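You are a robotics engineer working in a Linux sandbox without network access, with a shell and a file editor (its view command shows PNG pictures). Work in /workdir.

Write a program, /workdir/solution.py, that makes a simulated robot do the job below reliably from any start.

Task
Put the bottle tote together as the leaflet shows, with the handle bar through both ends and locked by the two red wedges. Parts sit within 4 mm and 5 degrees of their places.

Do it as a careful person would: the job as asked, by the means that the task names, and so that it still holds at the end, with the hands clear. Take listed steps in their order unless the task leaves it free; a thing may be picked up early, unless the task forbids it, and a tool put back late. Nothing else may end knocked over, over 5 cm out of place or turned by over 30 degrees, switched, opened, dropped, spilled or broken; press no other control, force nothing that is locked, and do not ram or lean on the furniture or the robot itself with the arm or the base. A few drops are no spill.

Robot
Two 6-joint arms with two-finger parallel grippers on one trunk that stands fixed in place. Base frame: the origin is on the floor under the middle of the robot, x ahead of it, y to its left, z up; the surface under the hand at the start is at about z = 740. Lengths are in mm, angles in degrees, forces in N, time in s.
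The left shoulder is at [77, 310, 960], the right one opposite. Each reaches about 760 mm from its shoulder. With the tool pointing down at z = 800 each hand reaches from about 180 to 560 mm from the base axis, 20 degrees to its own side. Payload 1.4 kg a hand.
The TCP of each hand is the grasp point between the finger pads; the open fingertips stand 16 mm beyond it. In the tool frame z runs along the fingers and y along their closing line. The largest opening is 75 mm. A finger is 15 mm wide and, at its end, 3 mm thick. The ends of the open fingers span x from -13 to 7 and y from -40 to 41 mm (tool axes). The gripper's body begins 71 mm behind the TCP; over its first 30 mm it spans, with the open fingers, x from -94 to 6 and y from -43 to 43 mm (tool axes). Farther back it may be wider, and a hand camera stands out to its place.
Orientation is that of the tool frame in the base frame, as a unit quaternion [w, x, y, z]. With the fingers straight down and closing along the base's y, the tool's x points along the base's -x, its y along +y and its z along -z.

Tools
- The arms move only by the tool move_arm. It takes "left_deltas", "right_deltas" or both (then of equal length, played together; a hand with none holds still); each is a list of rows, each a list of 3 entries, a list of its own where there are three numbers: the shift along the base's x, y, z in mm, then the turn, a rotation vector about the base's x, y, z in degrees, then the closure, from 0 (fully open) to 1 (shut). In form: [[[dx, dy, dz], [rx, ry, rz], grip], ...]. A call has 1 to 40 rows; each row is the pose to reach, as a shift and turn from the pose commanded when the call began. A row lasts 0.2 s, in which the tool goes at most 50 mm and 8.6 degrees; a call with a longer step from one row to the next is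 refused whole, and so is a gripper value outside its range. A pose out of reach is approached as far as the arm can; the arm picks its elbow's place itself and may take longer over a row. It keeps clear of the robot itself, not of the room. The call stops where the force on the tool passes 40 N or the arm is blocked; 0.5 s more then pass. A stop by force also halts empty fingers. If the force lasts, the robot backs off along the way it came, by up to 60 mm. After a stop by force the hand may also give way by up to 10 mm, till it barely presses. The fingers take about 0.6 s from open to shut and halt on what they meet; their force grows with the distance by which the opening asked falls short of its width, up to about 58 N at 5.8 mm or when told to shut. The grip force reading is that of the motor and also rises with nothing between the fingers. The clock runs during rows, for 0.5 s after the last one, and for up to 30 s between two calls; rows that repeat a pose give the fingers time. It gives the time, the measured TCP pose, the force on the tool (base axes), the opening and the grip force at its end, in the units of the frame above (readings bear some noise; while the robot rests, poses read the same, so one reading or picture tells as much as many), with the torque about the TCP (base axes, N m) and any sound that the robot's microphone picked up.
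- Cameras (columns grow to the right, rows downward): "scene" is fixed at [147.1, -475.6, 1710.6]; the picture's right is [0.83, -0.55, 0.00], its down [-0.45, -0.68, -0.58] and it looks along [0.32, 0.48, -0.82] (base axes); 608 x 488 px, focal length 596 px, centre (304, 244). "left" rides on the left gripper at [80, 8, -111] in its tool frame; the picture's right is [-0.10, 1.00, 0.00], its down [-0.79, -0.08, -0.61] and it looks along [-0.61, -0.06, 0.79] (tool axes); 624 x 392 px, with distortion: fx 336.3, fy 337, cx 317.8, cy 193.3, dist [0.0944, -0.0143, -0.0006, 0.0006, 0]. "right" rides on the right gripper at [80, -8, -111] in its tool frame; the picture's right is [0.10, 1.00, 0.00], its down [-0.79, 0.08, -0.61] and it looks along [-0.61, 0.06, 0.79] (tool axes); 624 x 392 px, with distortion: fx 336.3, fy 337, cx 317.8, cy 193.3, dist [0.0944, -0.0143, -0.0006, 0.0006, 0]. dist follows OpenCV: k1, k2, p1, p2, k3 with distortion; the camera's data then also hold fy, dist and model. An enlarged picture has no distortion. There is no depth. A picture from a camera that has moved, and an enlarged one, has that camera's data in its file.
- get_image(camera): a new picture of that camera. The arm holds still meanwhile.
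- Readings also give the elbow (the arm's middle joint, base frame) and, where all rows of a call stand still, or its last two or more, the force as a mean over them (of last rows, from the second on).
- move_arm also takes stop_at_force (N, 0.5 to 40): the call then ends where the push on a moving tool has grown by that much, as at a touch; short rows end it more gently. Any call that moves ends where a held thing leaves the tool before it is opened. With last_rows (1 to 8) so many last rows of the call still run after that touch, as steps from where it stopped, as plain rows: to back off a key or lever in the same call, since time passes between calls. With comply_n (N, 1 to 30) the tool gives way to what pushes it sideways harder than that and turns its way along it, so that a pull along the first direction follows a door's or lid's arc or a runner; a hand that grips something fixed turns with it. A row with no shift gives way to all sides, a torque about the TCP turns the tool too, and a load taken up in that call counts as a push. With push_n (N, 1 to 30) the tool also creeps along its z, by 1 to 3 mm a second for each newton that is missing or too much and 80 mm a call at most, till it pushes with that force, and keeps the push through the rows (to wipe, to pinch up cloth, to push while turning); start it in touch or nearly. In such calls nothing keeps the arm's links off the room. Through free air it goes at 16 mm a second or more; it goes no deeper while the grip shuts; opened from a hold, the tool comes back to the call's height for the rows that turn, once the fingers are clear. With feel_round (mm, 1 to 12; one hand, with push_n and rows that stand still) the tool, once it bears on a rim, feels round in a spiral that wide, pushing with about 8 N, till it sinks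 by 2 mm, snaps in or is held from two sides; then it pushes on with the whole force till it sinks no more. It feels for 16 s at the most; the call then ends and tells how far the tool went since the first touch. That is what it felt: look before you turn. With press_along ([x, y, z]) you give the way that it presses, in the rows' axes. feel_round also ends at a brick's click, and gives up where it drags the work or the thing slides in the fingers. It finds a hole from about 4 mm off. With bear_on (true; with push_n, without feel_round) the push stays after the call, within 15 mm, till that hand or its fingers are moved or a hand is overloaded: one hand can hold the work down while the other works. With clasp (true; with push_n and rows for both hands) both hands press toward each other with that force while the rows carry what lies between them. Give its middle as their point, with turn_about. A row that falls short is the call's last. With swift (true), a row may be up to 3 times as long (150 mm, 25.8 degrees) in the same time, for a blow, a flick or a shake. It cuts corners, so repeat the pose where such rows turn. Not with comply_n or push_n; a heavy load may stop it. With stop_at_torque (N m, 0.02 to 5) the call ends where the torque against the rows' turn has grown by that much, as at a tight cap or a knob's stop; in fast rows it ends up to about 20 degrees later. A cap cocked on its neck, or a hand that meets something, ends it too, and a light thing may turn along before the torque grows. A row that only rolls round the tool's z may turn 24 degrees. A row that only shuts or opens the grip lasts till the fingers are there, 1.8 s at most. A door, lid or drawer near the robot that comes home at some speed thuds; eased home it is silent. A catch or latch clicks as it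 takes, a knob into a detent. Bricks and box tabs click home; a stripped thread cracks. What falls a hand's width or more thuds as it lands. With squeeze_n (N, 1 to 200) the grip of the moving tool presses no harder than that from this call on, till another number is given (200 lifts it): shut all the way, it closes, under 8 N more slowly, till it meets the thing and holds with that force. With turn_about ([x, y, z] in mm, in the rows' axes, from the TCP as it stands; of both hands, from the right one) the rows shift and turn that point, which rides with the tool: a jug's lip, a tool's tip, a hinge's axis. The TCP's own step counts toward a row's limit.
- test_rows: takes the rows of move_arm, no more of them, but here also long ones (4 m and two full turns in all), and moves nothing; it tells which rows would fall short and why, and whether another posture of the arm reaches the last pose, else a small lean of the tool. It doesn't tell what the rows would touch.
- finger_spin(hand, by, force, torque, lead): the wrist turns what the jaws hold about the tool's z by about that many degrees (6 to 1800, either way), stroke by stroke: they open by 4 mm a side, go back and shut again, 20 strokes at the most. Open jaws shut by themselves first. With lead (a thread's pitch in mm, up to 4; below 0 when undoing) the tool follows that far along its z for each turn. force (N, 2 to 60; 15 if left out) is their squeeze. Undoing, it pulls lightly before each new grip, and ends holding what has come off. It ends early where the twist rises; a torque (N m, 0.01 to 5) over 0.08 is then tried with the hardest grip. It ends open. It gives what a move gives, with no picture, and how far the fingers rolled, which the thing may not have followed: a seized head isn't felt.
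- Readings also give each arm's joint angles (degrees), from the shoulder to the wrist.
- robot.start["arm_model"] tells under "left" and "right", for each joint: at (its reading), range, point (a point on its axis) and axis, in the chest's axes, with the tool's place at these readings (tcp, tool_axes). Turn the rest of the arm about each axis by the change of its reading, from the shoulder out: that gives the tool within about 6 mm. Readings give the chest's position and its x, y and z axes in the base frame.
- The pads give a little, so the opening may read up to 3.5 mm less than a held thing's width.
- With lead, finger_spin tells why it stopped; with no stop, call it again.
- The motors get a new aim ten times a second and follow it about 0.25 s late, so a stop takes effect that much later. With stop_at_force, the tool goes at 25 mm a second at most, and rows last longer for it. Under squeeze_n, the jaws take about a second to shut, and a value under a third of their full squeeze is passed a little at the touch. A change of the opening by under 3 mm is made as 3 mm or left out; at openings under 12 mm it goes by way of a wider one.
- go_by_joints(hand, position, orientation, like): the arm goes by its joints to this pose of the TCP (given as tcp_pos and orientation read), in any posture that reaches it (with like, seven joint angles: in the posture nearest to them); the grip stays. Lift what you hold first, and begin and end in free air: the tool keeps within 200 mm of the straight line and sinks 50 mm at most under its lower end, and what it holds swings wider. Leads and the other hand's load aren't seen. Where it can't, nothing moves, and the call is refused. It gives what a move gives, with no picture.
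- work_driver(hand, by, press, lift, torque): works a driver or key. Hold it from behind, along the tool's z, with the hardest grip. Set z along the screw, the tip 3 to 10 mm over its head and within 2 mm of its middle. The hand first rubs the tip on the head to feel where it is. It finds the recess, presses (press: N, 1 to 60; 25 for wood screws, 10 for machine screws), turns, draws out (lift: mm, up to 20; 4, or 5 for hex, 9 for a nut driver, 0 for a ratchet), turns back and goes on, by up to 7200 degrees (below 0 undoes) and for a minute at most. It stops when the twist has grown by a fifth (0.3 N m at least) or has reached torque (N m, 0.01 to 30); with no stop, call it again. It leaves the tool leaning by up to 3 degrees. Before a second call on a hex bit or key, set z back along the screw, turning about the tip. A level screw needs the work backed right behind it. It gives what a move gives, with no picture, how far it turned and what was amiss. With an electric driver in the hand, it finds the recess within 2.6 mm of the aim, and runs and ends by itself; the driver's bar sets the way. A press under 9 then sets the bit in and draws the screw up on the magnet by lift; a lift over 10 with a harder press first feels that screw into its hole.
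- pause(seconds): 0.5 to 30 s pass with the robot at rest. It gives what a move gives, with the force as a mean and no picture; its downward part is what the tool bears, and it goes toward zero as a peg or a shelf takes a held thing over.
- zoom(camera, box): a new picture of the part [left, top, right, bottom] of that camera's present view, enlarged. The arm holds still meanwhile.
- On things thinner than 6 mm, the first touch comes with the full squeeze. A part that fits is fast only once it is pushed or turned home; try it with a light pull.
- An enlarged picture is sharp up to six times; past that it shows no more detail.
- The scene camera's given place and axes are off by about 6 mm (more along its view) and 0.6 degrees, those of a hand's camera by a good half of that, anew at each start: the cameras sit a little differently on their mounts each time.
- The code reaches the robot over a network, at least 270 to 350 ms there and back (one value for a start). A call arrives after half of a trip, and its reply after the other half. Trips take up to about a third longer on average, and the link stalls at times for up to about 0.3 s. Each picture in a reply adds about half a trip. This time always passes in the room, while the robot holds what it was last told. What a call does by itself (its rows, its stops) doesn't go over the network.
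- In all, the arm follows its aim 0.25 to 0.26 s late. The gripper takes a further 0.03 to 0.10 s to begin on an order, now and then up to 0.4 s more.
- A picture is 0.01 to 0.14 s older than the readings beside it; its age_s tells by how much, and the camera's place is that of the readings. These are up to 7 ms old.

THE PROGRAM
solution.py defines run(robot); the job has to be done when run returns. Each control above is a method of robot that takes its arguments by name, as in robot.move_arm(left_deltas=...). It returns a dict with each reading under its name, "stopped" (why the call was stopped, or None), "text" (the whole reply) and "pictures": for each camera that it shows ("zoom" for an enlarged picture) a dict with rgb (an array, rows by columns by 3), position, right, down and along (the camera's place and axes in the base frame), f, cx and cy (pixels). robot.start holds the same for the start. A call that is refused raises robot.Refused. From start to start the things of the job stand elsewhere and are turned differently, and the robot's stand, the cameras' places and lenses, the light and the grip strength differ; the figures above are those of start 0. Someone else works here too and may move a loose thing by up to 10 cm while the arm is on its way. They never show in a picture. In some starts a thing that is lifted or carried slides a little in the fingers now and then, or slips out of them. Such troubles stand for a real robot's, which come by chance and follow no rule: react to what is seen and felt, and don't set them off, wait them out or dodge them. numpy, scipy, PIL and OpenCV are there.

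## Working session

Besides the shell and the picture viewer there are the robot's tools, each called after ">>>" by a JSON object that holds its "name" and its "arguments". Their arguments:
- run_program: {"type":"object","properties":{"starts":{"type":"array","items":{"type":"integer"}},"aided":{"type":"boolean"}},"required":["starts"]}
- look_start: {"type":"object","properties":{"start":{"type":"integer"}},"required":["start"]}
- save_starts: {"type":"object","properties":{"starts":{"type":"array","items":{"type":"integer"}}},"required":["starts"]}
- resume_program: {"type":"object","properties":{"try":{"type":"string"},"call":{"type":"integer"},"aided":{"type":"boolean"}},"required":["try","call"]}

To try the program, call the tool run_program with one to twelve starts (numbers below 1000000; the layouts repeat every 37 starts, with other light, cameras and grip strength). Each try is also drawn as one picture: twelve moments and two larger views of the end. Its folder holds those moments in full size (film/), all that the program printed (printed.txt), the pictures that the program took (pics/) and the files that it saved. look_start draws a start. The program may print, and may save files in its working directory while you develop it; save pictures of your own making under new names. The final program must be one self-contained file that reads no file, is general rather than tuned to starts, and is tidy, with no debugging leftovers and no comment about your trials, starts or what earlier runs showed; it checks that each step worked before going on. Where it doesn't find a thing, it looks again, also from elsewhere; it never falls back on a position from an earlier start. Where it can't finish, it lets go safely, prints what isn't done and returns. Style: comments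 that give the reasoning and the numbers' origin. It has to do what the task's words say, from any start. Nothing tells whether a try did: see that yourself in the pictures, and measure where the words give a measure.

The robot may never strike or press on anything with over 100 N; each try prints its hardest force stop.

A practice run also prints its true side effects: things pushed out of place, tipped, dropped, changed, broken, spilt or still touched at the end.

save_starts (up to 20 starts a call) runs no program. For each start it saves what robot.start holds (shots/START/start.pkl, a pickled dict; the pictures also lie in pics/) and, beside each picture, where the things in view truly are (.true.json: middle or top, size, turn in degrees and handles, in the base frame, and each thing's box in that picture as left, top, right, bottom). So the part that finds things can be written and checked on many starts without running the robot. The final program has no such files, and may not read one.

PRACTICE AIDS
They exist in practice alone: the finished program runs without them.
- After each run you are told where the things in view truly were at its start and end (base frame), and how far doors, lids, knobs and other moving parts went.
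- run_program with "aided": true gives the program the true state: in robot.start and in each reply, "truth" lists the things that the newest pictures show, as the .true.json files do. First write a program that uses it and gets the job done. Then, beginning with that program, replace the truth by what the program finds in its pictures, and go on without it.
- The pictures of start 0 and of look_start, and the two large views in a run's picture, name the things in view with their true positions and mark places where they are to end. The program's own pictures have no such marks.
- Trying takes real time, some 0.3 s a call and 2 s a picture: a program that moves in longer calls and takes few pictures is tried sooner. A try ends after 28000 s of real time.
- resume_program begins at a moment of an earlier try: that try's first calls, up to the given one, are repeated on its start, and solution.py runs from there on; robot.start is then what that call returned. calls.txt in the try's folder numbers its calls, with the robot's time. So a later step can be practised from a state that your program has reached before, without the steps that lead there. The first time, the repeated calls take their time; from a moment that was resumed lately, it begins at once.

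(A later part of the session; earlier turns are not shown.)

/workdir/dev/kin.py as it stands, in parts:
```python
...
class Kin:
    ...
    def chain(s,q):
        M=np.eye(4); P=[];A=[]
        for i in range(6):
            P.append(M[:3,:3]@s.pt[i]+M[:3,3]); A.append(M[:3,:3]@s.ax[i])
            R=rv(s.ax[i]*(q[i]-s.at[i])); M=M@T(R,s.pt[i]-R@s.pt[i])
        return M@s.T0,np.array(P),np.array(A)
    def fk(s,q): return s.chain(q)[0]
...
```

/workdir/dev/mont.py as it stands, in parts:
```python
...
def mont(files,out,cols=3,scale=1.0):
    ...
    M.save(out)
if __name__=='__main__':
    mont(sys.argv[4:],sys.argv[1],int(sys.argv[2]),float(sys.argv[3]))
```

View /tmp/a.png

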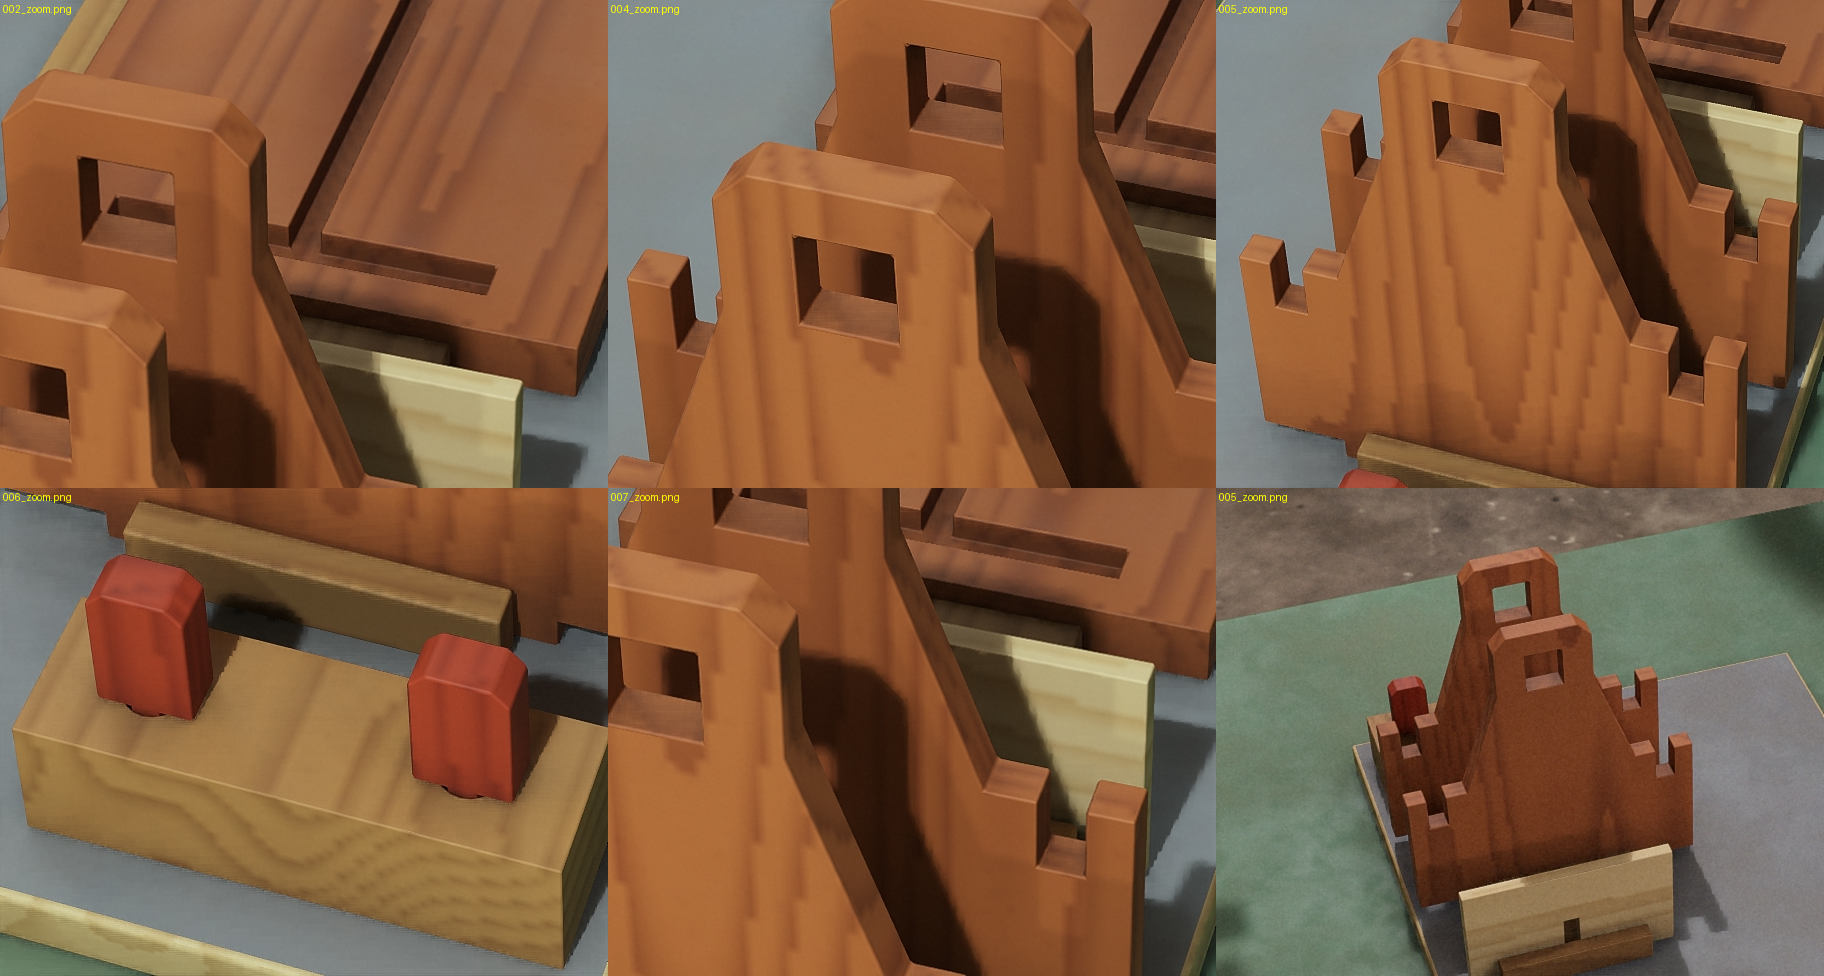

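View /tmp/b.png

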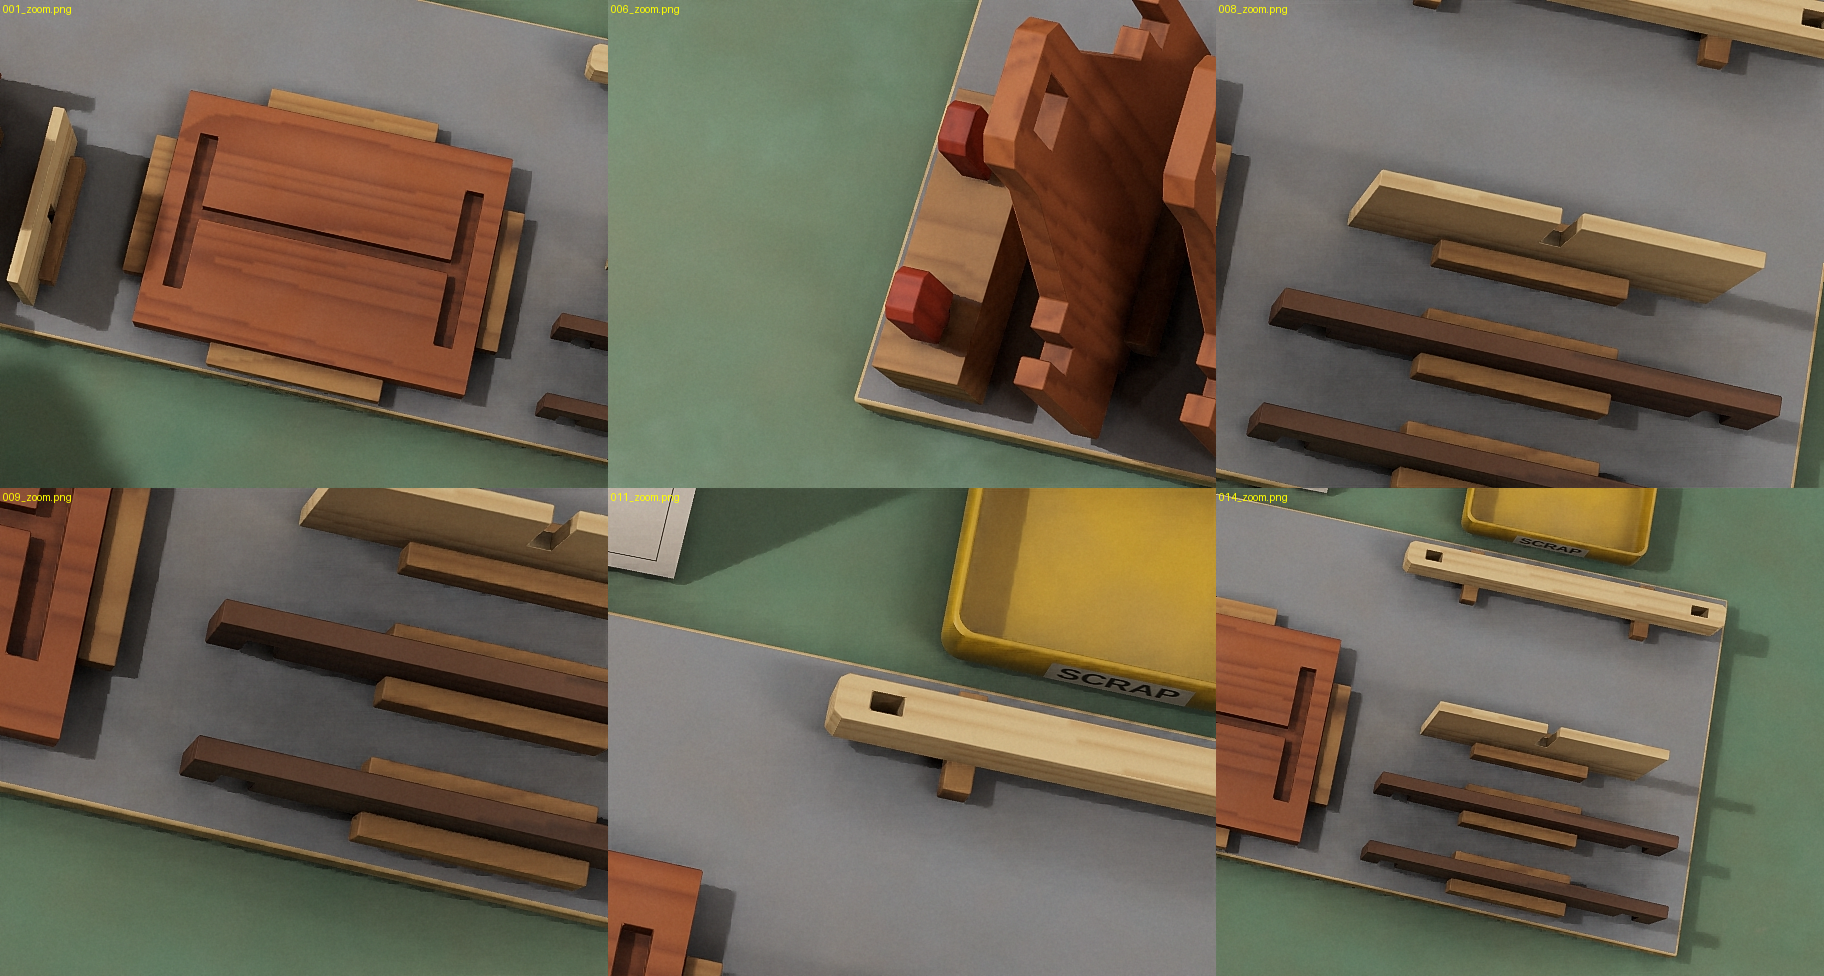

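```bash
cd /workdir; cat > dev/calib0.py <<'EOF'
# crude calibration of the scene cameras on known boxes, for measuring only
import pickle,numpy as np,cv2
from scipy.spatial.transform import Rotation as Rot
from scipy.ndimage import map_coordinates,gaussian_filter
from scipy.optimize import least_squares
def pose(P,o):
    R=Rot.from_matrix(np.array([P['right'],P['down'],P['along']]).T).as_matrix()
    return R,np.array(P['position'])-o-[475,0,755]
def proj(P,R,t,X):
    c=(X-t)@R; return np.c_[P['cx']+P['f']*c[:,0]/c[:,2],P['cy']+P['f']*c[:,1]/c[:,2]]
def rect(x0,x1,y0,y1,z):
    p=np.array([[x0,y0,z],[x1,y0,z],[x1,y1,z],[x0,y1,z]],float); return [(p[i],p[(i+1)%4]) for i in range(4)]
E=rect(-85,85,-115,115,18)+rect(-105,195,-420,420,0)+rect(26,34,-367,-193,76)+rect(155,175,-408,-152,34)+rect(-86.5,36.5,186,194,68)
def calib(o,pics):
    R0,t0=pose(pics[0],o)
    ims=[gaussian_filter(np.log(P['rgb']+8.0),(1,1,0)) for P in pics]
    def cam(x):
        Rd=Rot.from_rotvec(x[:3]/1000).as_matrix(); return Rd@R0,t0+x[3:]
    x=np.zeros(6)
    segs=[]
    for a,b in E:
        n=max(1,int(np.linalg.norm(b-a)/15)); s=np.linspace(0,1,n+1)
        segs+=[(a+(b-a)*s[i],a+(b-a)*s[i+1]) for i in range(n)]
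    A=np.array([s[0] for s in segs]);B=np.array([s[1] for s in segs])
    def prof(k,x,rad,shift=(0,0)):
        R,t=cam(x);P=pics[k]
        a=proj(P,R,t,A);b=proj(P,R,t,B);m=(a+b)/2;d=b-a;n=np.c_[-d[:,1],d[:,0]];n/=np.linalg.norm(n,axis=1)[:,None]
        ok=(m[:,0]>5)&(m[:,0]<600)&(m[:,1]>5)&(m[:,1]<480)
        s=np.linspace(-.45,.45,9);r=np.arange(-rad,rad+.01,.5)
        pts=m[:,None,None]+d[:,None,None]*s[None,:,None,None]+n[:,None,None]*r[None,None,:,None]
        v=np.stack([map_coordinates(ims[k][...,c],[pts[...,1]-.5,pts[...,0]-.5],order=1,mode='nearest') for c in range(3)],-1).mean(1)
        g=np.gradient(v,axis=1); g=np.sqrt((g.mean(-1)**2)*.3+((g-g.mean(-1,keepdims=True))**2).sum(-1)*3)
        return m,n,r,g,ok
    m,n,r,g,ok=prof(0,x,16)
    best=(-1,None)
    rng=np.random.default_rng(0)
    M=(A+B)/2
    J=np.stack([((proj(pics[0],*cam(np.eye(6)[i]),M)-m)*n).sum(1) for i in range(6)],1)
    L=np.log(.02+g/g.max(1,keepdims=True))[ok]; mu=np.zeros(6);C=np.eye(6)*64
    for it in range(25):
        X=rng.multivariate_normal(mu,C,3000); idx=np.clip(np.round((X@J[ok].T+16)*2).astype(int),0,64)
        sc=L[np.arange(ok.sum()),idx].sum(1)-.5*(X**2).sum(1)/64; el=X[np.argsort(-sc)[:60]]; mu=el.mean(0);C=.5*C+.5*np.cov(el.T)
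    x=mu
    for rad in (6,4,3,2.5,2.5):
        obs=[]
        for k in range(1,len(pics)):
            m,n,r,g,ok=prof(k,x,rad); i=g[:,1:-1].argmax(1)+1; ar=np.arange(len(g))
            ok&=(g[ar,i]>g[ar,i-1])&(g[ar,i]>g[ar,i+1])&(g[ar,i]>.02)
            off=r[i]+.25*(g[ar,i-1]-g[ar,i+1])/(g[ar,i-1]-2*g[ar,i]+g[ar,i+1]-1e-9)
            obs.append((k,ok,m+n*off[:,None],n))
        def res(x):
            R,t=cam(x); return np.concatenate([((proj(pics[k],R,t,M[ok])-m[ok])*n[ok]).sum(1) for k,ok,m,n in obs]+[x/8])
        s=least_squares(res,x,loss='cauchy',f_scale=.7);x=s.x
    print(np.round(x,1),len(s.fun),np.median(np.abs(s.fun)))
    return cam(x)
if __name__=='__main__':
    out={}
    for s in (0,1,7,5,3,17):
        o,pics=pickle.load(open(f'runs/004_start{s}/log.pkl','rb'))
        R,t=calib(o,pics); out[s]=(R,t,pics)
    pickle.dump(out,open('dev/calib0.pkl','wb'))
EOF
python3 dev/calib0.py
cat > dev/rectify.py <<'EOF'
import pickle,numpy as np,cv2,sys
sys.path.insert(0,'dev')
from calib0 import proj
D=pickle.load(open('dev/calib0.pkl','rb'))
def rectify(s,ax,val,ur,vr,k=4,grid=10):
    R,t,pics=D[s]; o=[a for a in range(3) if a!=ax]
    if ax==2: o=[1,0]
    u=np.arange(ur[0],ur[1],1/k)+.5/k; v=np.arange(vr[1],vr[0],-1/k)-.5/k
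    X=np.zeros((len(v),len(u),3)); X[...,ax]=val; X[...,o[0]]=u[None]; X[...,o[1]]=v[:,None]
    im=np.zeros(X.shape,np.uint8)
    for P in sorted(pics,key=lambda P:P['f']):
        p=(proj(P,R,t,X.reshape(-1,3))-.5).reshape(len(v),len(u),2).astype(np.float32)
        ok=(p[...,0]>0)&(p[...,0]<P['rgb'].shape[1]-1)&(p[...,1]>0)&(p[...,1]<P['rgb'].shape[0]-1)
        im[ok]=cv2.remap(P['rgb'],p[...,0],p[...,1],cv2.INTER_CUBIC)[ok]
    im=np.clip(255*(im/200.)**.8,0,255).astype(np.uint8); ov=im.copy()
    for g in range(int(np.ceil(ur[0]/grid))*grid,ur[1],grid):
        x=int((g-ur[0])*k); cv2.line(ov,(x,0),(x,len(v)),(0,255,255),1)
        if g%(2*grid)==0: cv2.putText(im,str(g),(x-8,10),0,.35,(255,255,0));cv2.putText(ov,str(g),(x-8,10),0,.35,(255,255,0))
    for g in range(int(np.ceil(vr[0]/grid))*grid,vr[1],grid):
        y=int((vr[1]-g)*k); cv2.line(ov,(0,y),(len(u),y),(0,255,255),1); cv2.putText(im,str(g),(0,y+3),0,.35,(255,255,0));cv2.putText(ov,str(g),(0,y+3),0,.35,(255,255,0))
    return cv2.addWeighted(im,.72,ov,.28,0)
if __name__=='__main__':
    from mont import mont
    mont([rectify(1,1,326,(-115,85),(-10,195)),rectify(7,2,18,(-130,130),(-105,100))],'/tmp/a.png',2)
EOF
python3 dev/rectify.py
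```

```text
[ 8.9  1.8  1.4 -7.5 -1.5  8.3] 478 0.3219118476584887
[ 7.4 -6.  -6.5 -2.5  3.   5.8] 616 0.2654383189324102
[ 11.1  -1.5   6.5 -10.1  -2.2   3.9] 851 0.2578862894379769
[  3.2 -12.6  10.6  -3.9   2.4 -10.6] 595 0.3796507929217043
[  2.    5.3  -0.9 -12.7   7.2   6.6] 822 0.24519191264788504
[ 6.7  0.5  6.4 -1.3 -1.8 -7.6] 735 0.26480764706193693
```

View /tmp/a.png

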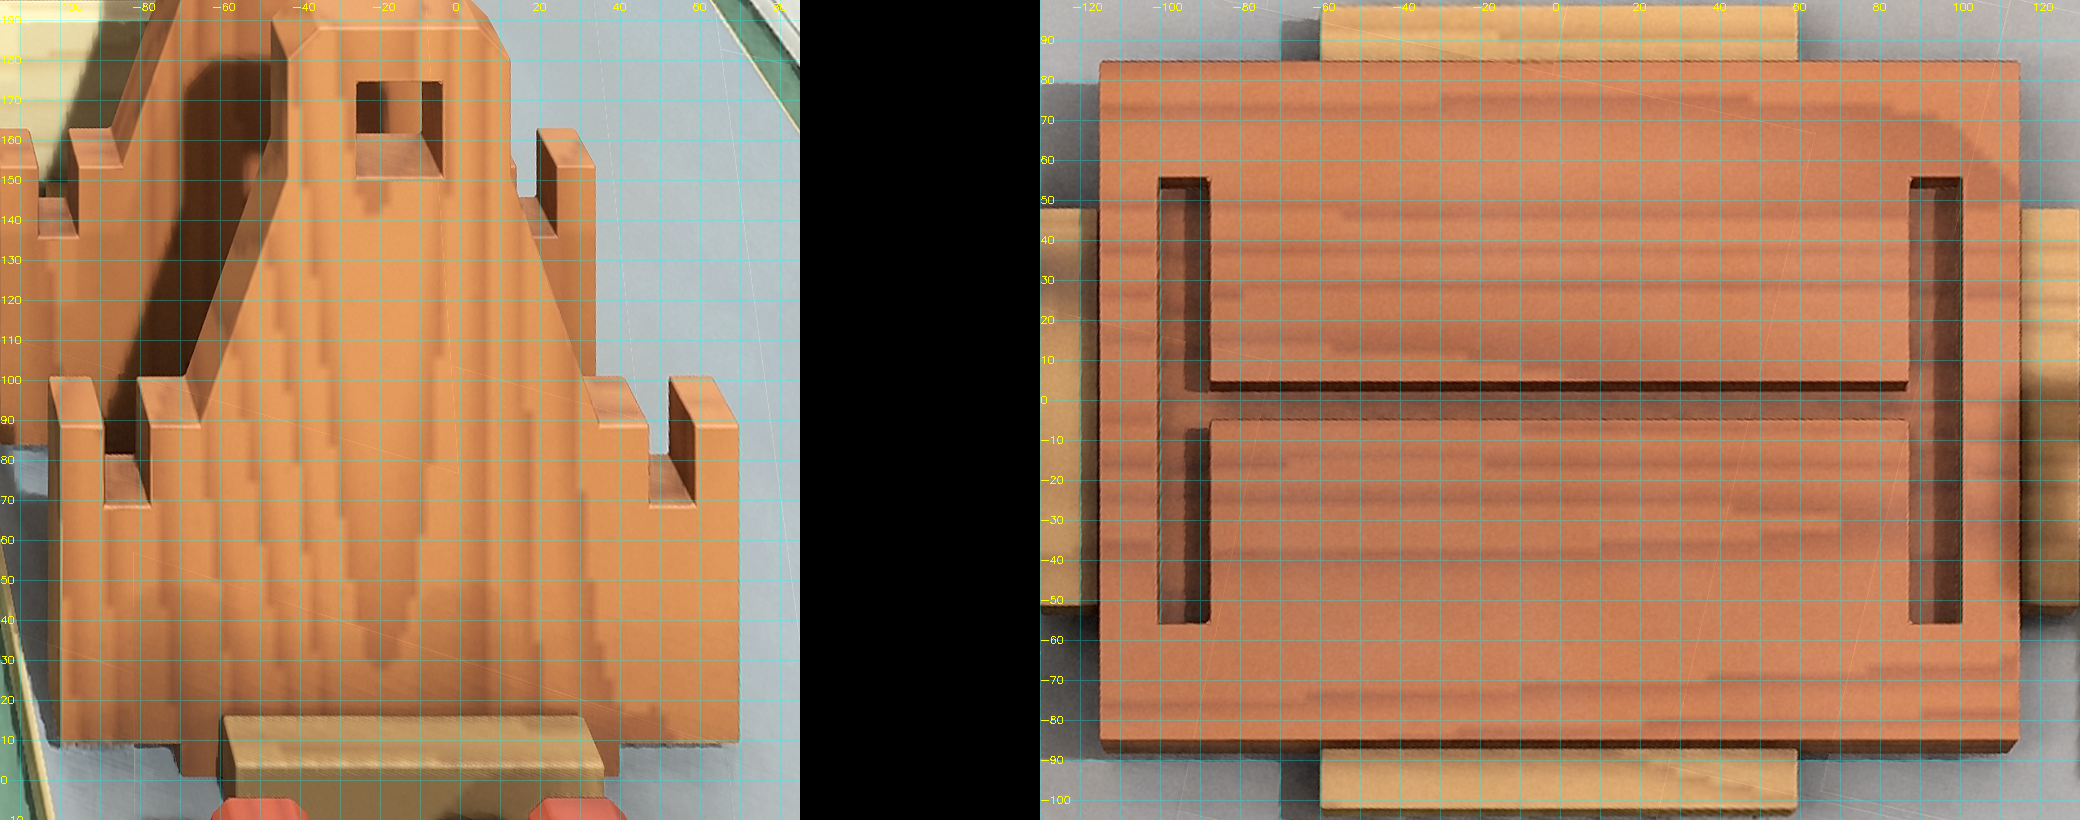

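```bash
cd /workdir; cat > /tmp/r.py <<'EOF'
import sys; sys.path.insert(0,'dev')
from rectify import *
from PIL import Image
def stack(ims,out):
    w=max(i.shape[1] for i in ims); M=np.vstack([np.pad(i,((0,4),(0,w-i.shape[1]),(0,0))) for i in ims]); Image.fromarray(M).save(out)
stack([rectify(7,0,-30,(-410,-150),(-8,50),5),rectify(0,0,26,(-410,-150),(-5,85),5),rectify(7,2,34,(-420,-140),(148,182),5),rectify(0,0,155,(-420,-140),(-5,42),5),rectify(0,0,-30,(-410,-150),(-8,50),5)],'/tmp/a.png')
stack([np.hstack([rectify(5,1,186,(-100,50),(-5,75),5),rectify(1,1,391,(-110,40),(-5,75),5)]),rectify(7,2,15,(-420,-120),(-110,60),5)],'/tmp/b.png')
EOF
python3 /tmp/r.py
```

```text
(no output)
```

View /tmp/a.png

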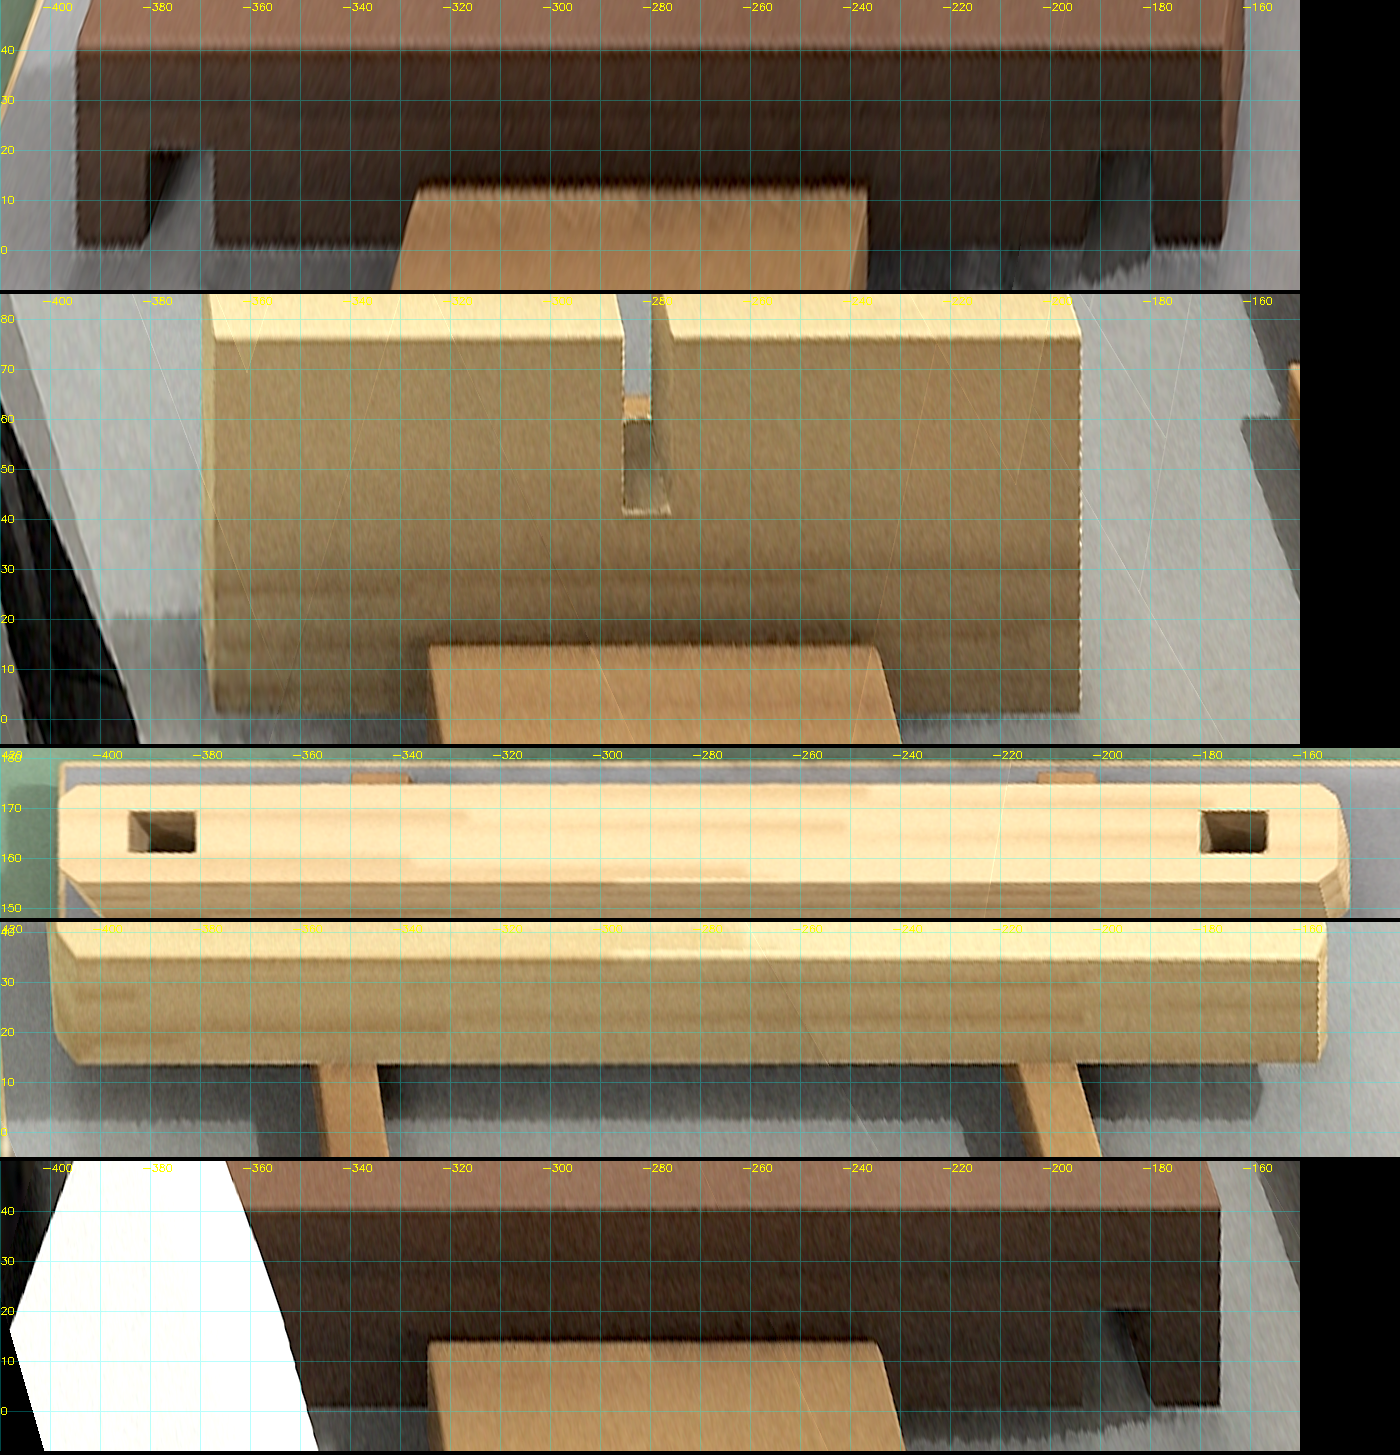

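View /tmp/b.png

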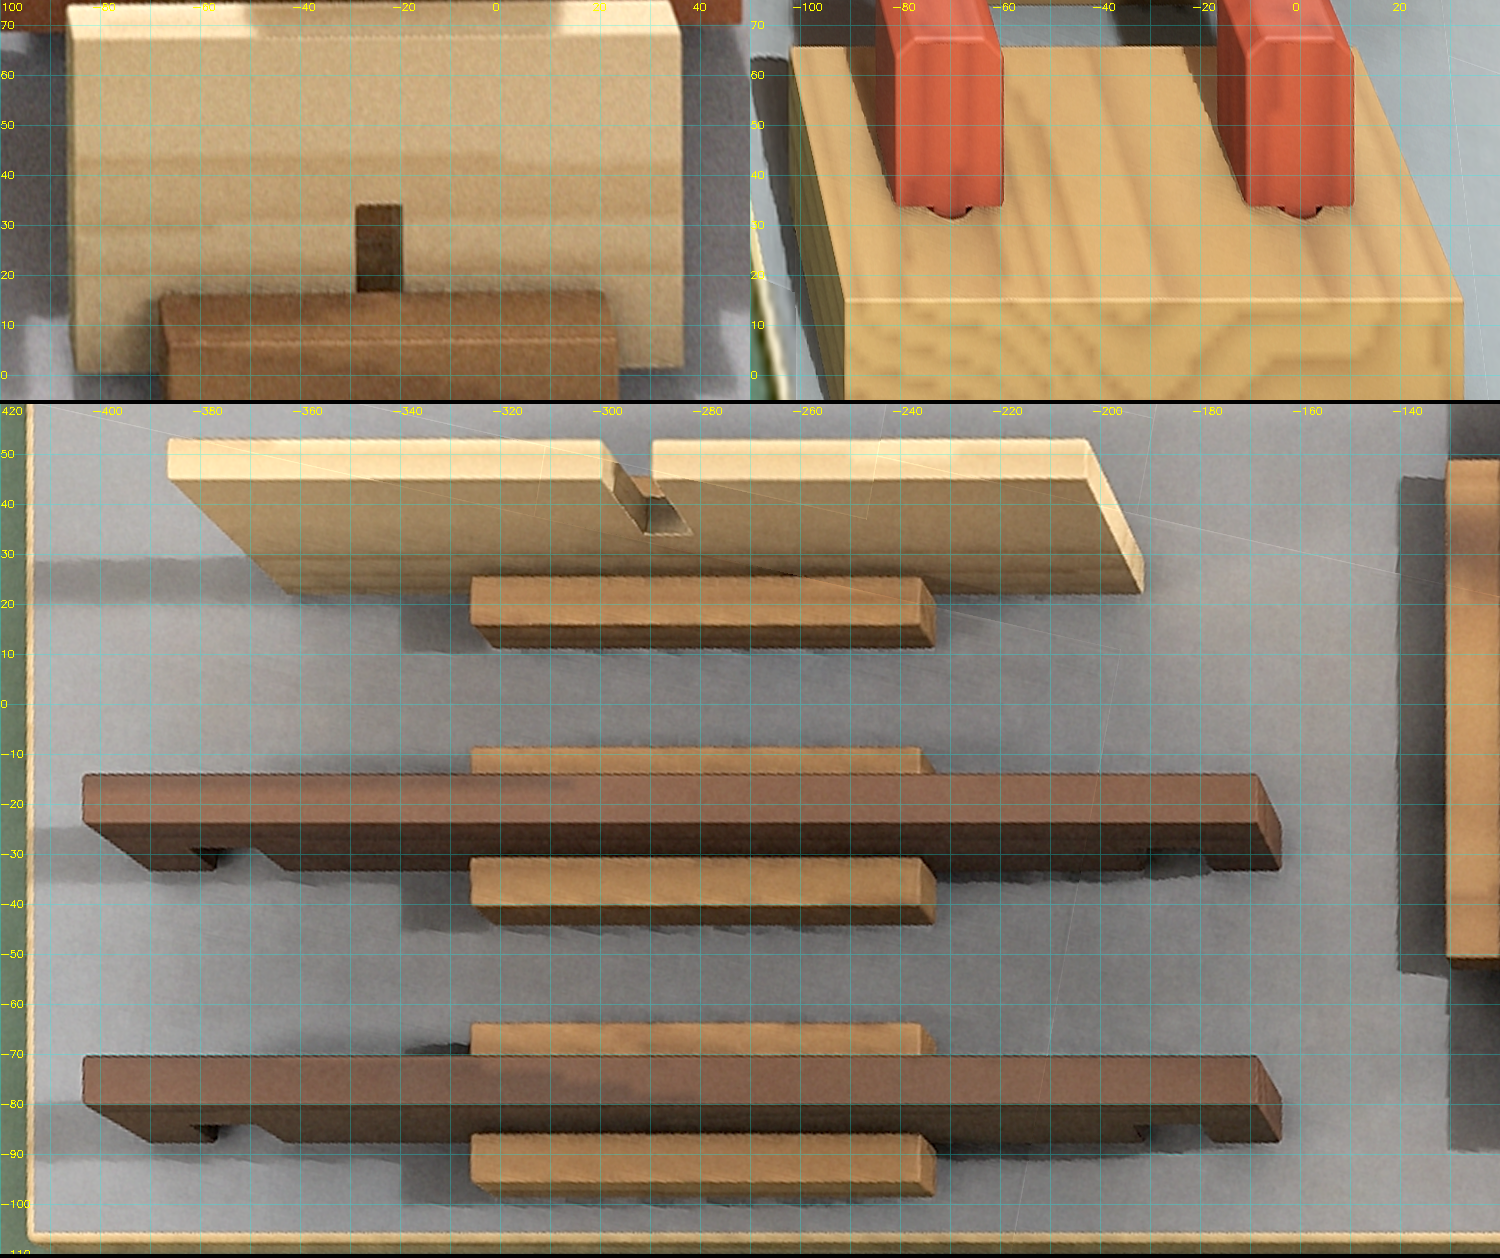

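```bash
cd /workdir; cat > /tmp/k.py <<'EOF'
import sys; sys.path.insert(0,'dev')
from kin import *
import pickle
np.set_printoptions(precision=2,suppress=True,linewidth=150)
st=pickle.load(open('shots/0/start.pkl','rb'))
log=pickle.load(open('runs/003_start0/log.pkl','rb'))
for side in ('left','right'):
    K=Kin(st,side)
    for r in log:
        if 'clock' in r:
            q=np.array(r[side+'_joint angles'])[K.k]; print(side,q,K.fk(q)[:3,3]-r[side+'_tcp_pos'])
    for s in (0,1,13):
        K=Kin(pickle.load(open(f'shots/{s}/start.pkl','rb')),side)
        M,P,A=K.chain([0,0,90,0,90,0]); print(M[:3].ravel(),'\n',P.ravel(),'\n',A.ravel())
EOF
python3 /tmp/k.py
```

```text
left [10.3 22.9 68.9 87.7 90.1 10.3] [-0.04  0.49  0.2 ]
left [10.3 22.9 68.9 87.6 90.1 10.3] [0.07 0.01 0.02]
[  -0.     -0.      1.    565.21    0.      1.      0.    299.95   -1.      0.     -0.   1240.1 ] 
 [  59.9   299.9   919.2    79.86  299.86  960.1    79.83  299.87 1224.08  324.9   299.86 1284.1   398.9   299.95 1323.58  434.21  299.93 1284.04] 
 [ 0.  0. -1. -0.  1.  0. -0.  1. -0. -0.  1. -0.  0.  0.  1. -1. -0.  0.]
[  -0.     -0.      1.    565.48    0.      1.      0.    299.93   -1.      0.     -0.   1240.04] 
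 [  60.2   299.9   919.2    80.26  299.87  960.1    80.15  299.85 1224.09  325.2   299.92 1284.07  399.14  299.92 1323.58  434.5   299.93 1284.11] 
 [ 0.  0. -1. -0.  1.  0. -0.  1. -0. -0.  1.  0.  0.  0.  1. -1. -0.  0.]
[  -0.     -0.      1.    565.12    0.      1.      0.    300.05   -1.      0.     -0.   1240.05] 
 [  59.9   300.    919.1    79.9   299.99  960.     79.88  300.03 1224.    324.86  299.98 1283.95  398.8   299.98 1323.47  434.17  300.06 1284.  ] 
 [ 0.  0. -1. -0.  1.  0. -0.  1.  0. -0.  1.  0.  0.  0.  1. -1. -0.  0.]
right [-35.6   4.9  92.   82.5  90.7 -35.6] [ 0.   -0.14  0.23]
right [14.5 27.9 76.4 75.5 89.9 14.6] [-0.12 -0.14  0.2 ]
[  -0.      0.      1.    565.25   -0.      1.     -0.   -300.08   -1.     -0.     -0.   1240.09] 
 [  59.9  -300.1   919.2    79.91 -300.04  960.1    79.96 -300.08 1224.09  324.92 -300.07 1284.12  398.97 -300.11 1323.59  434.23 -300.06 1284.08] 
 [ 0.  0.  1. -0.  1.  0. -0.  1. -0. -0.  1. -0. -0. -0. -1.  1. -0. -0.]
[  -0.     -0.      1.    565.54    0.      1.      0.   -300.13   -1.      0.     -0.   1240.05] 
 [  60.2  -300.1   919.2    80.21 -300.12  960.1    80.22 -300.05 1224.1   325.19 -300.11 1284.11  399.23 -300.09 1323.59  434.49 -300.14 1284.11] 
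 [ 0.  0.  1.  0.  1.  0.  0.  1.  0.  0.  1.  0. -0.  0. -1.  1.  0. -0.]
[  -0.      0.      1.    565.15   -0.      1.     -0.   -300.03   -1.     -0.     -0.   1239.87] 
 [  59.9  -300.    919.1    79.91 -299.97  960.     79.91 -299.96 1223.97  324.88 -299.96 1283.95  398.88 -299.98 1323.43  434.18 -300.05 1283.96] 
 [ 0.  0.  1.  0.  1.  0.  0.  1.  0.  0.  1.  0. -0.  0. -1.  1. -0. -0.]
```

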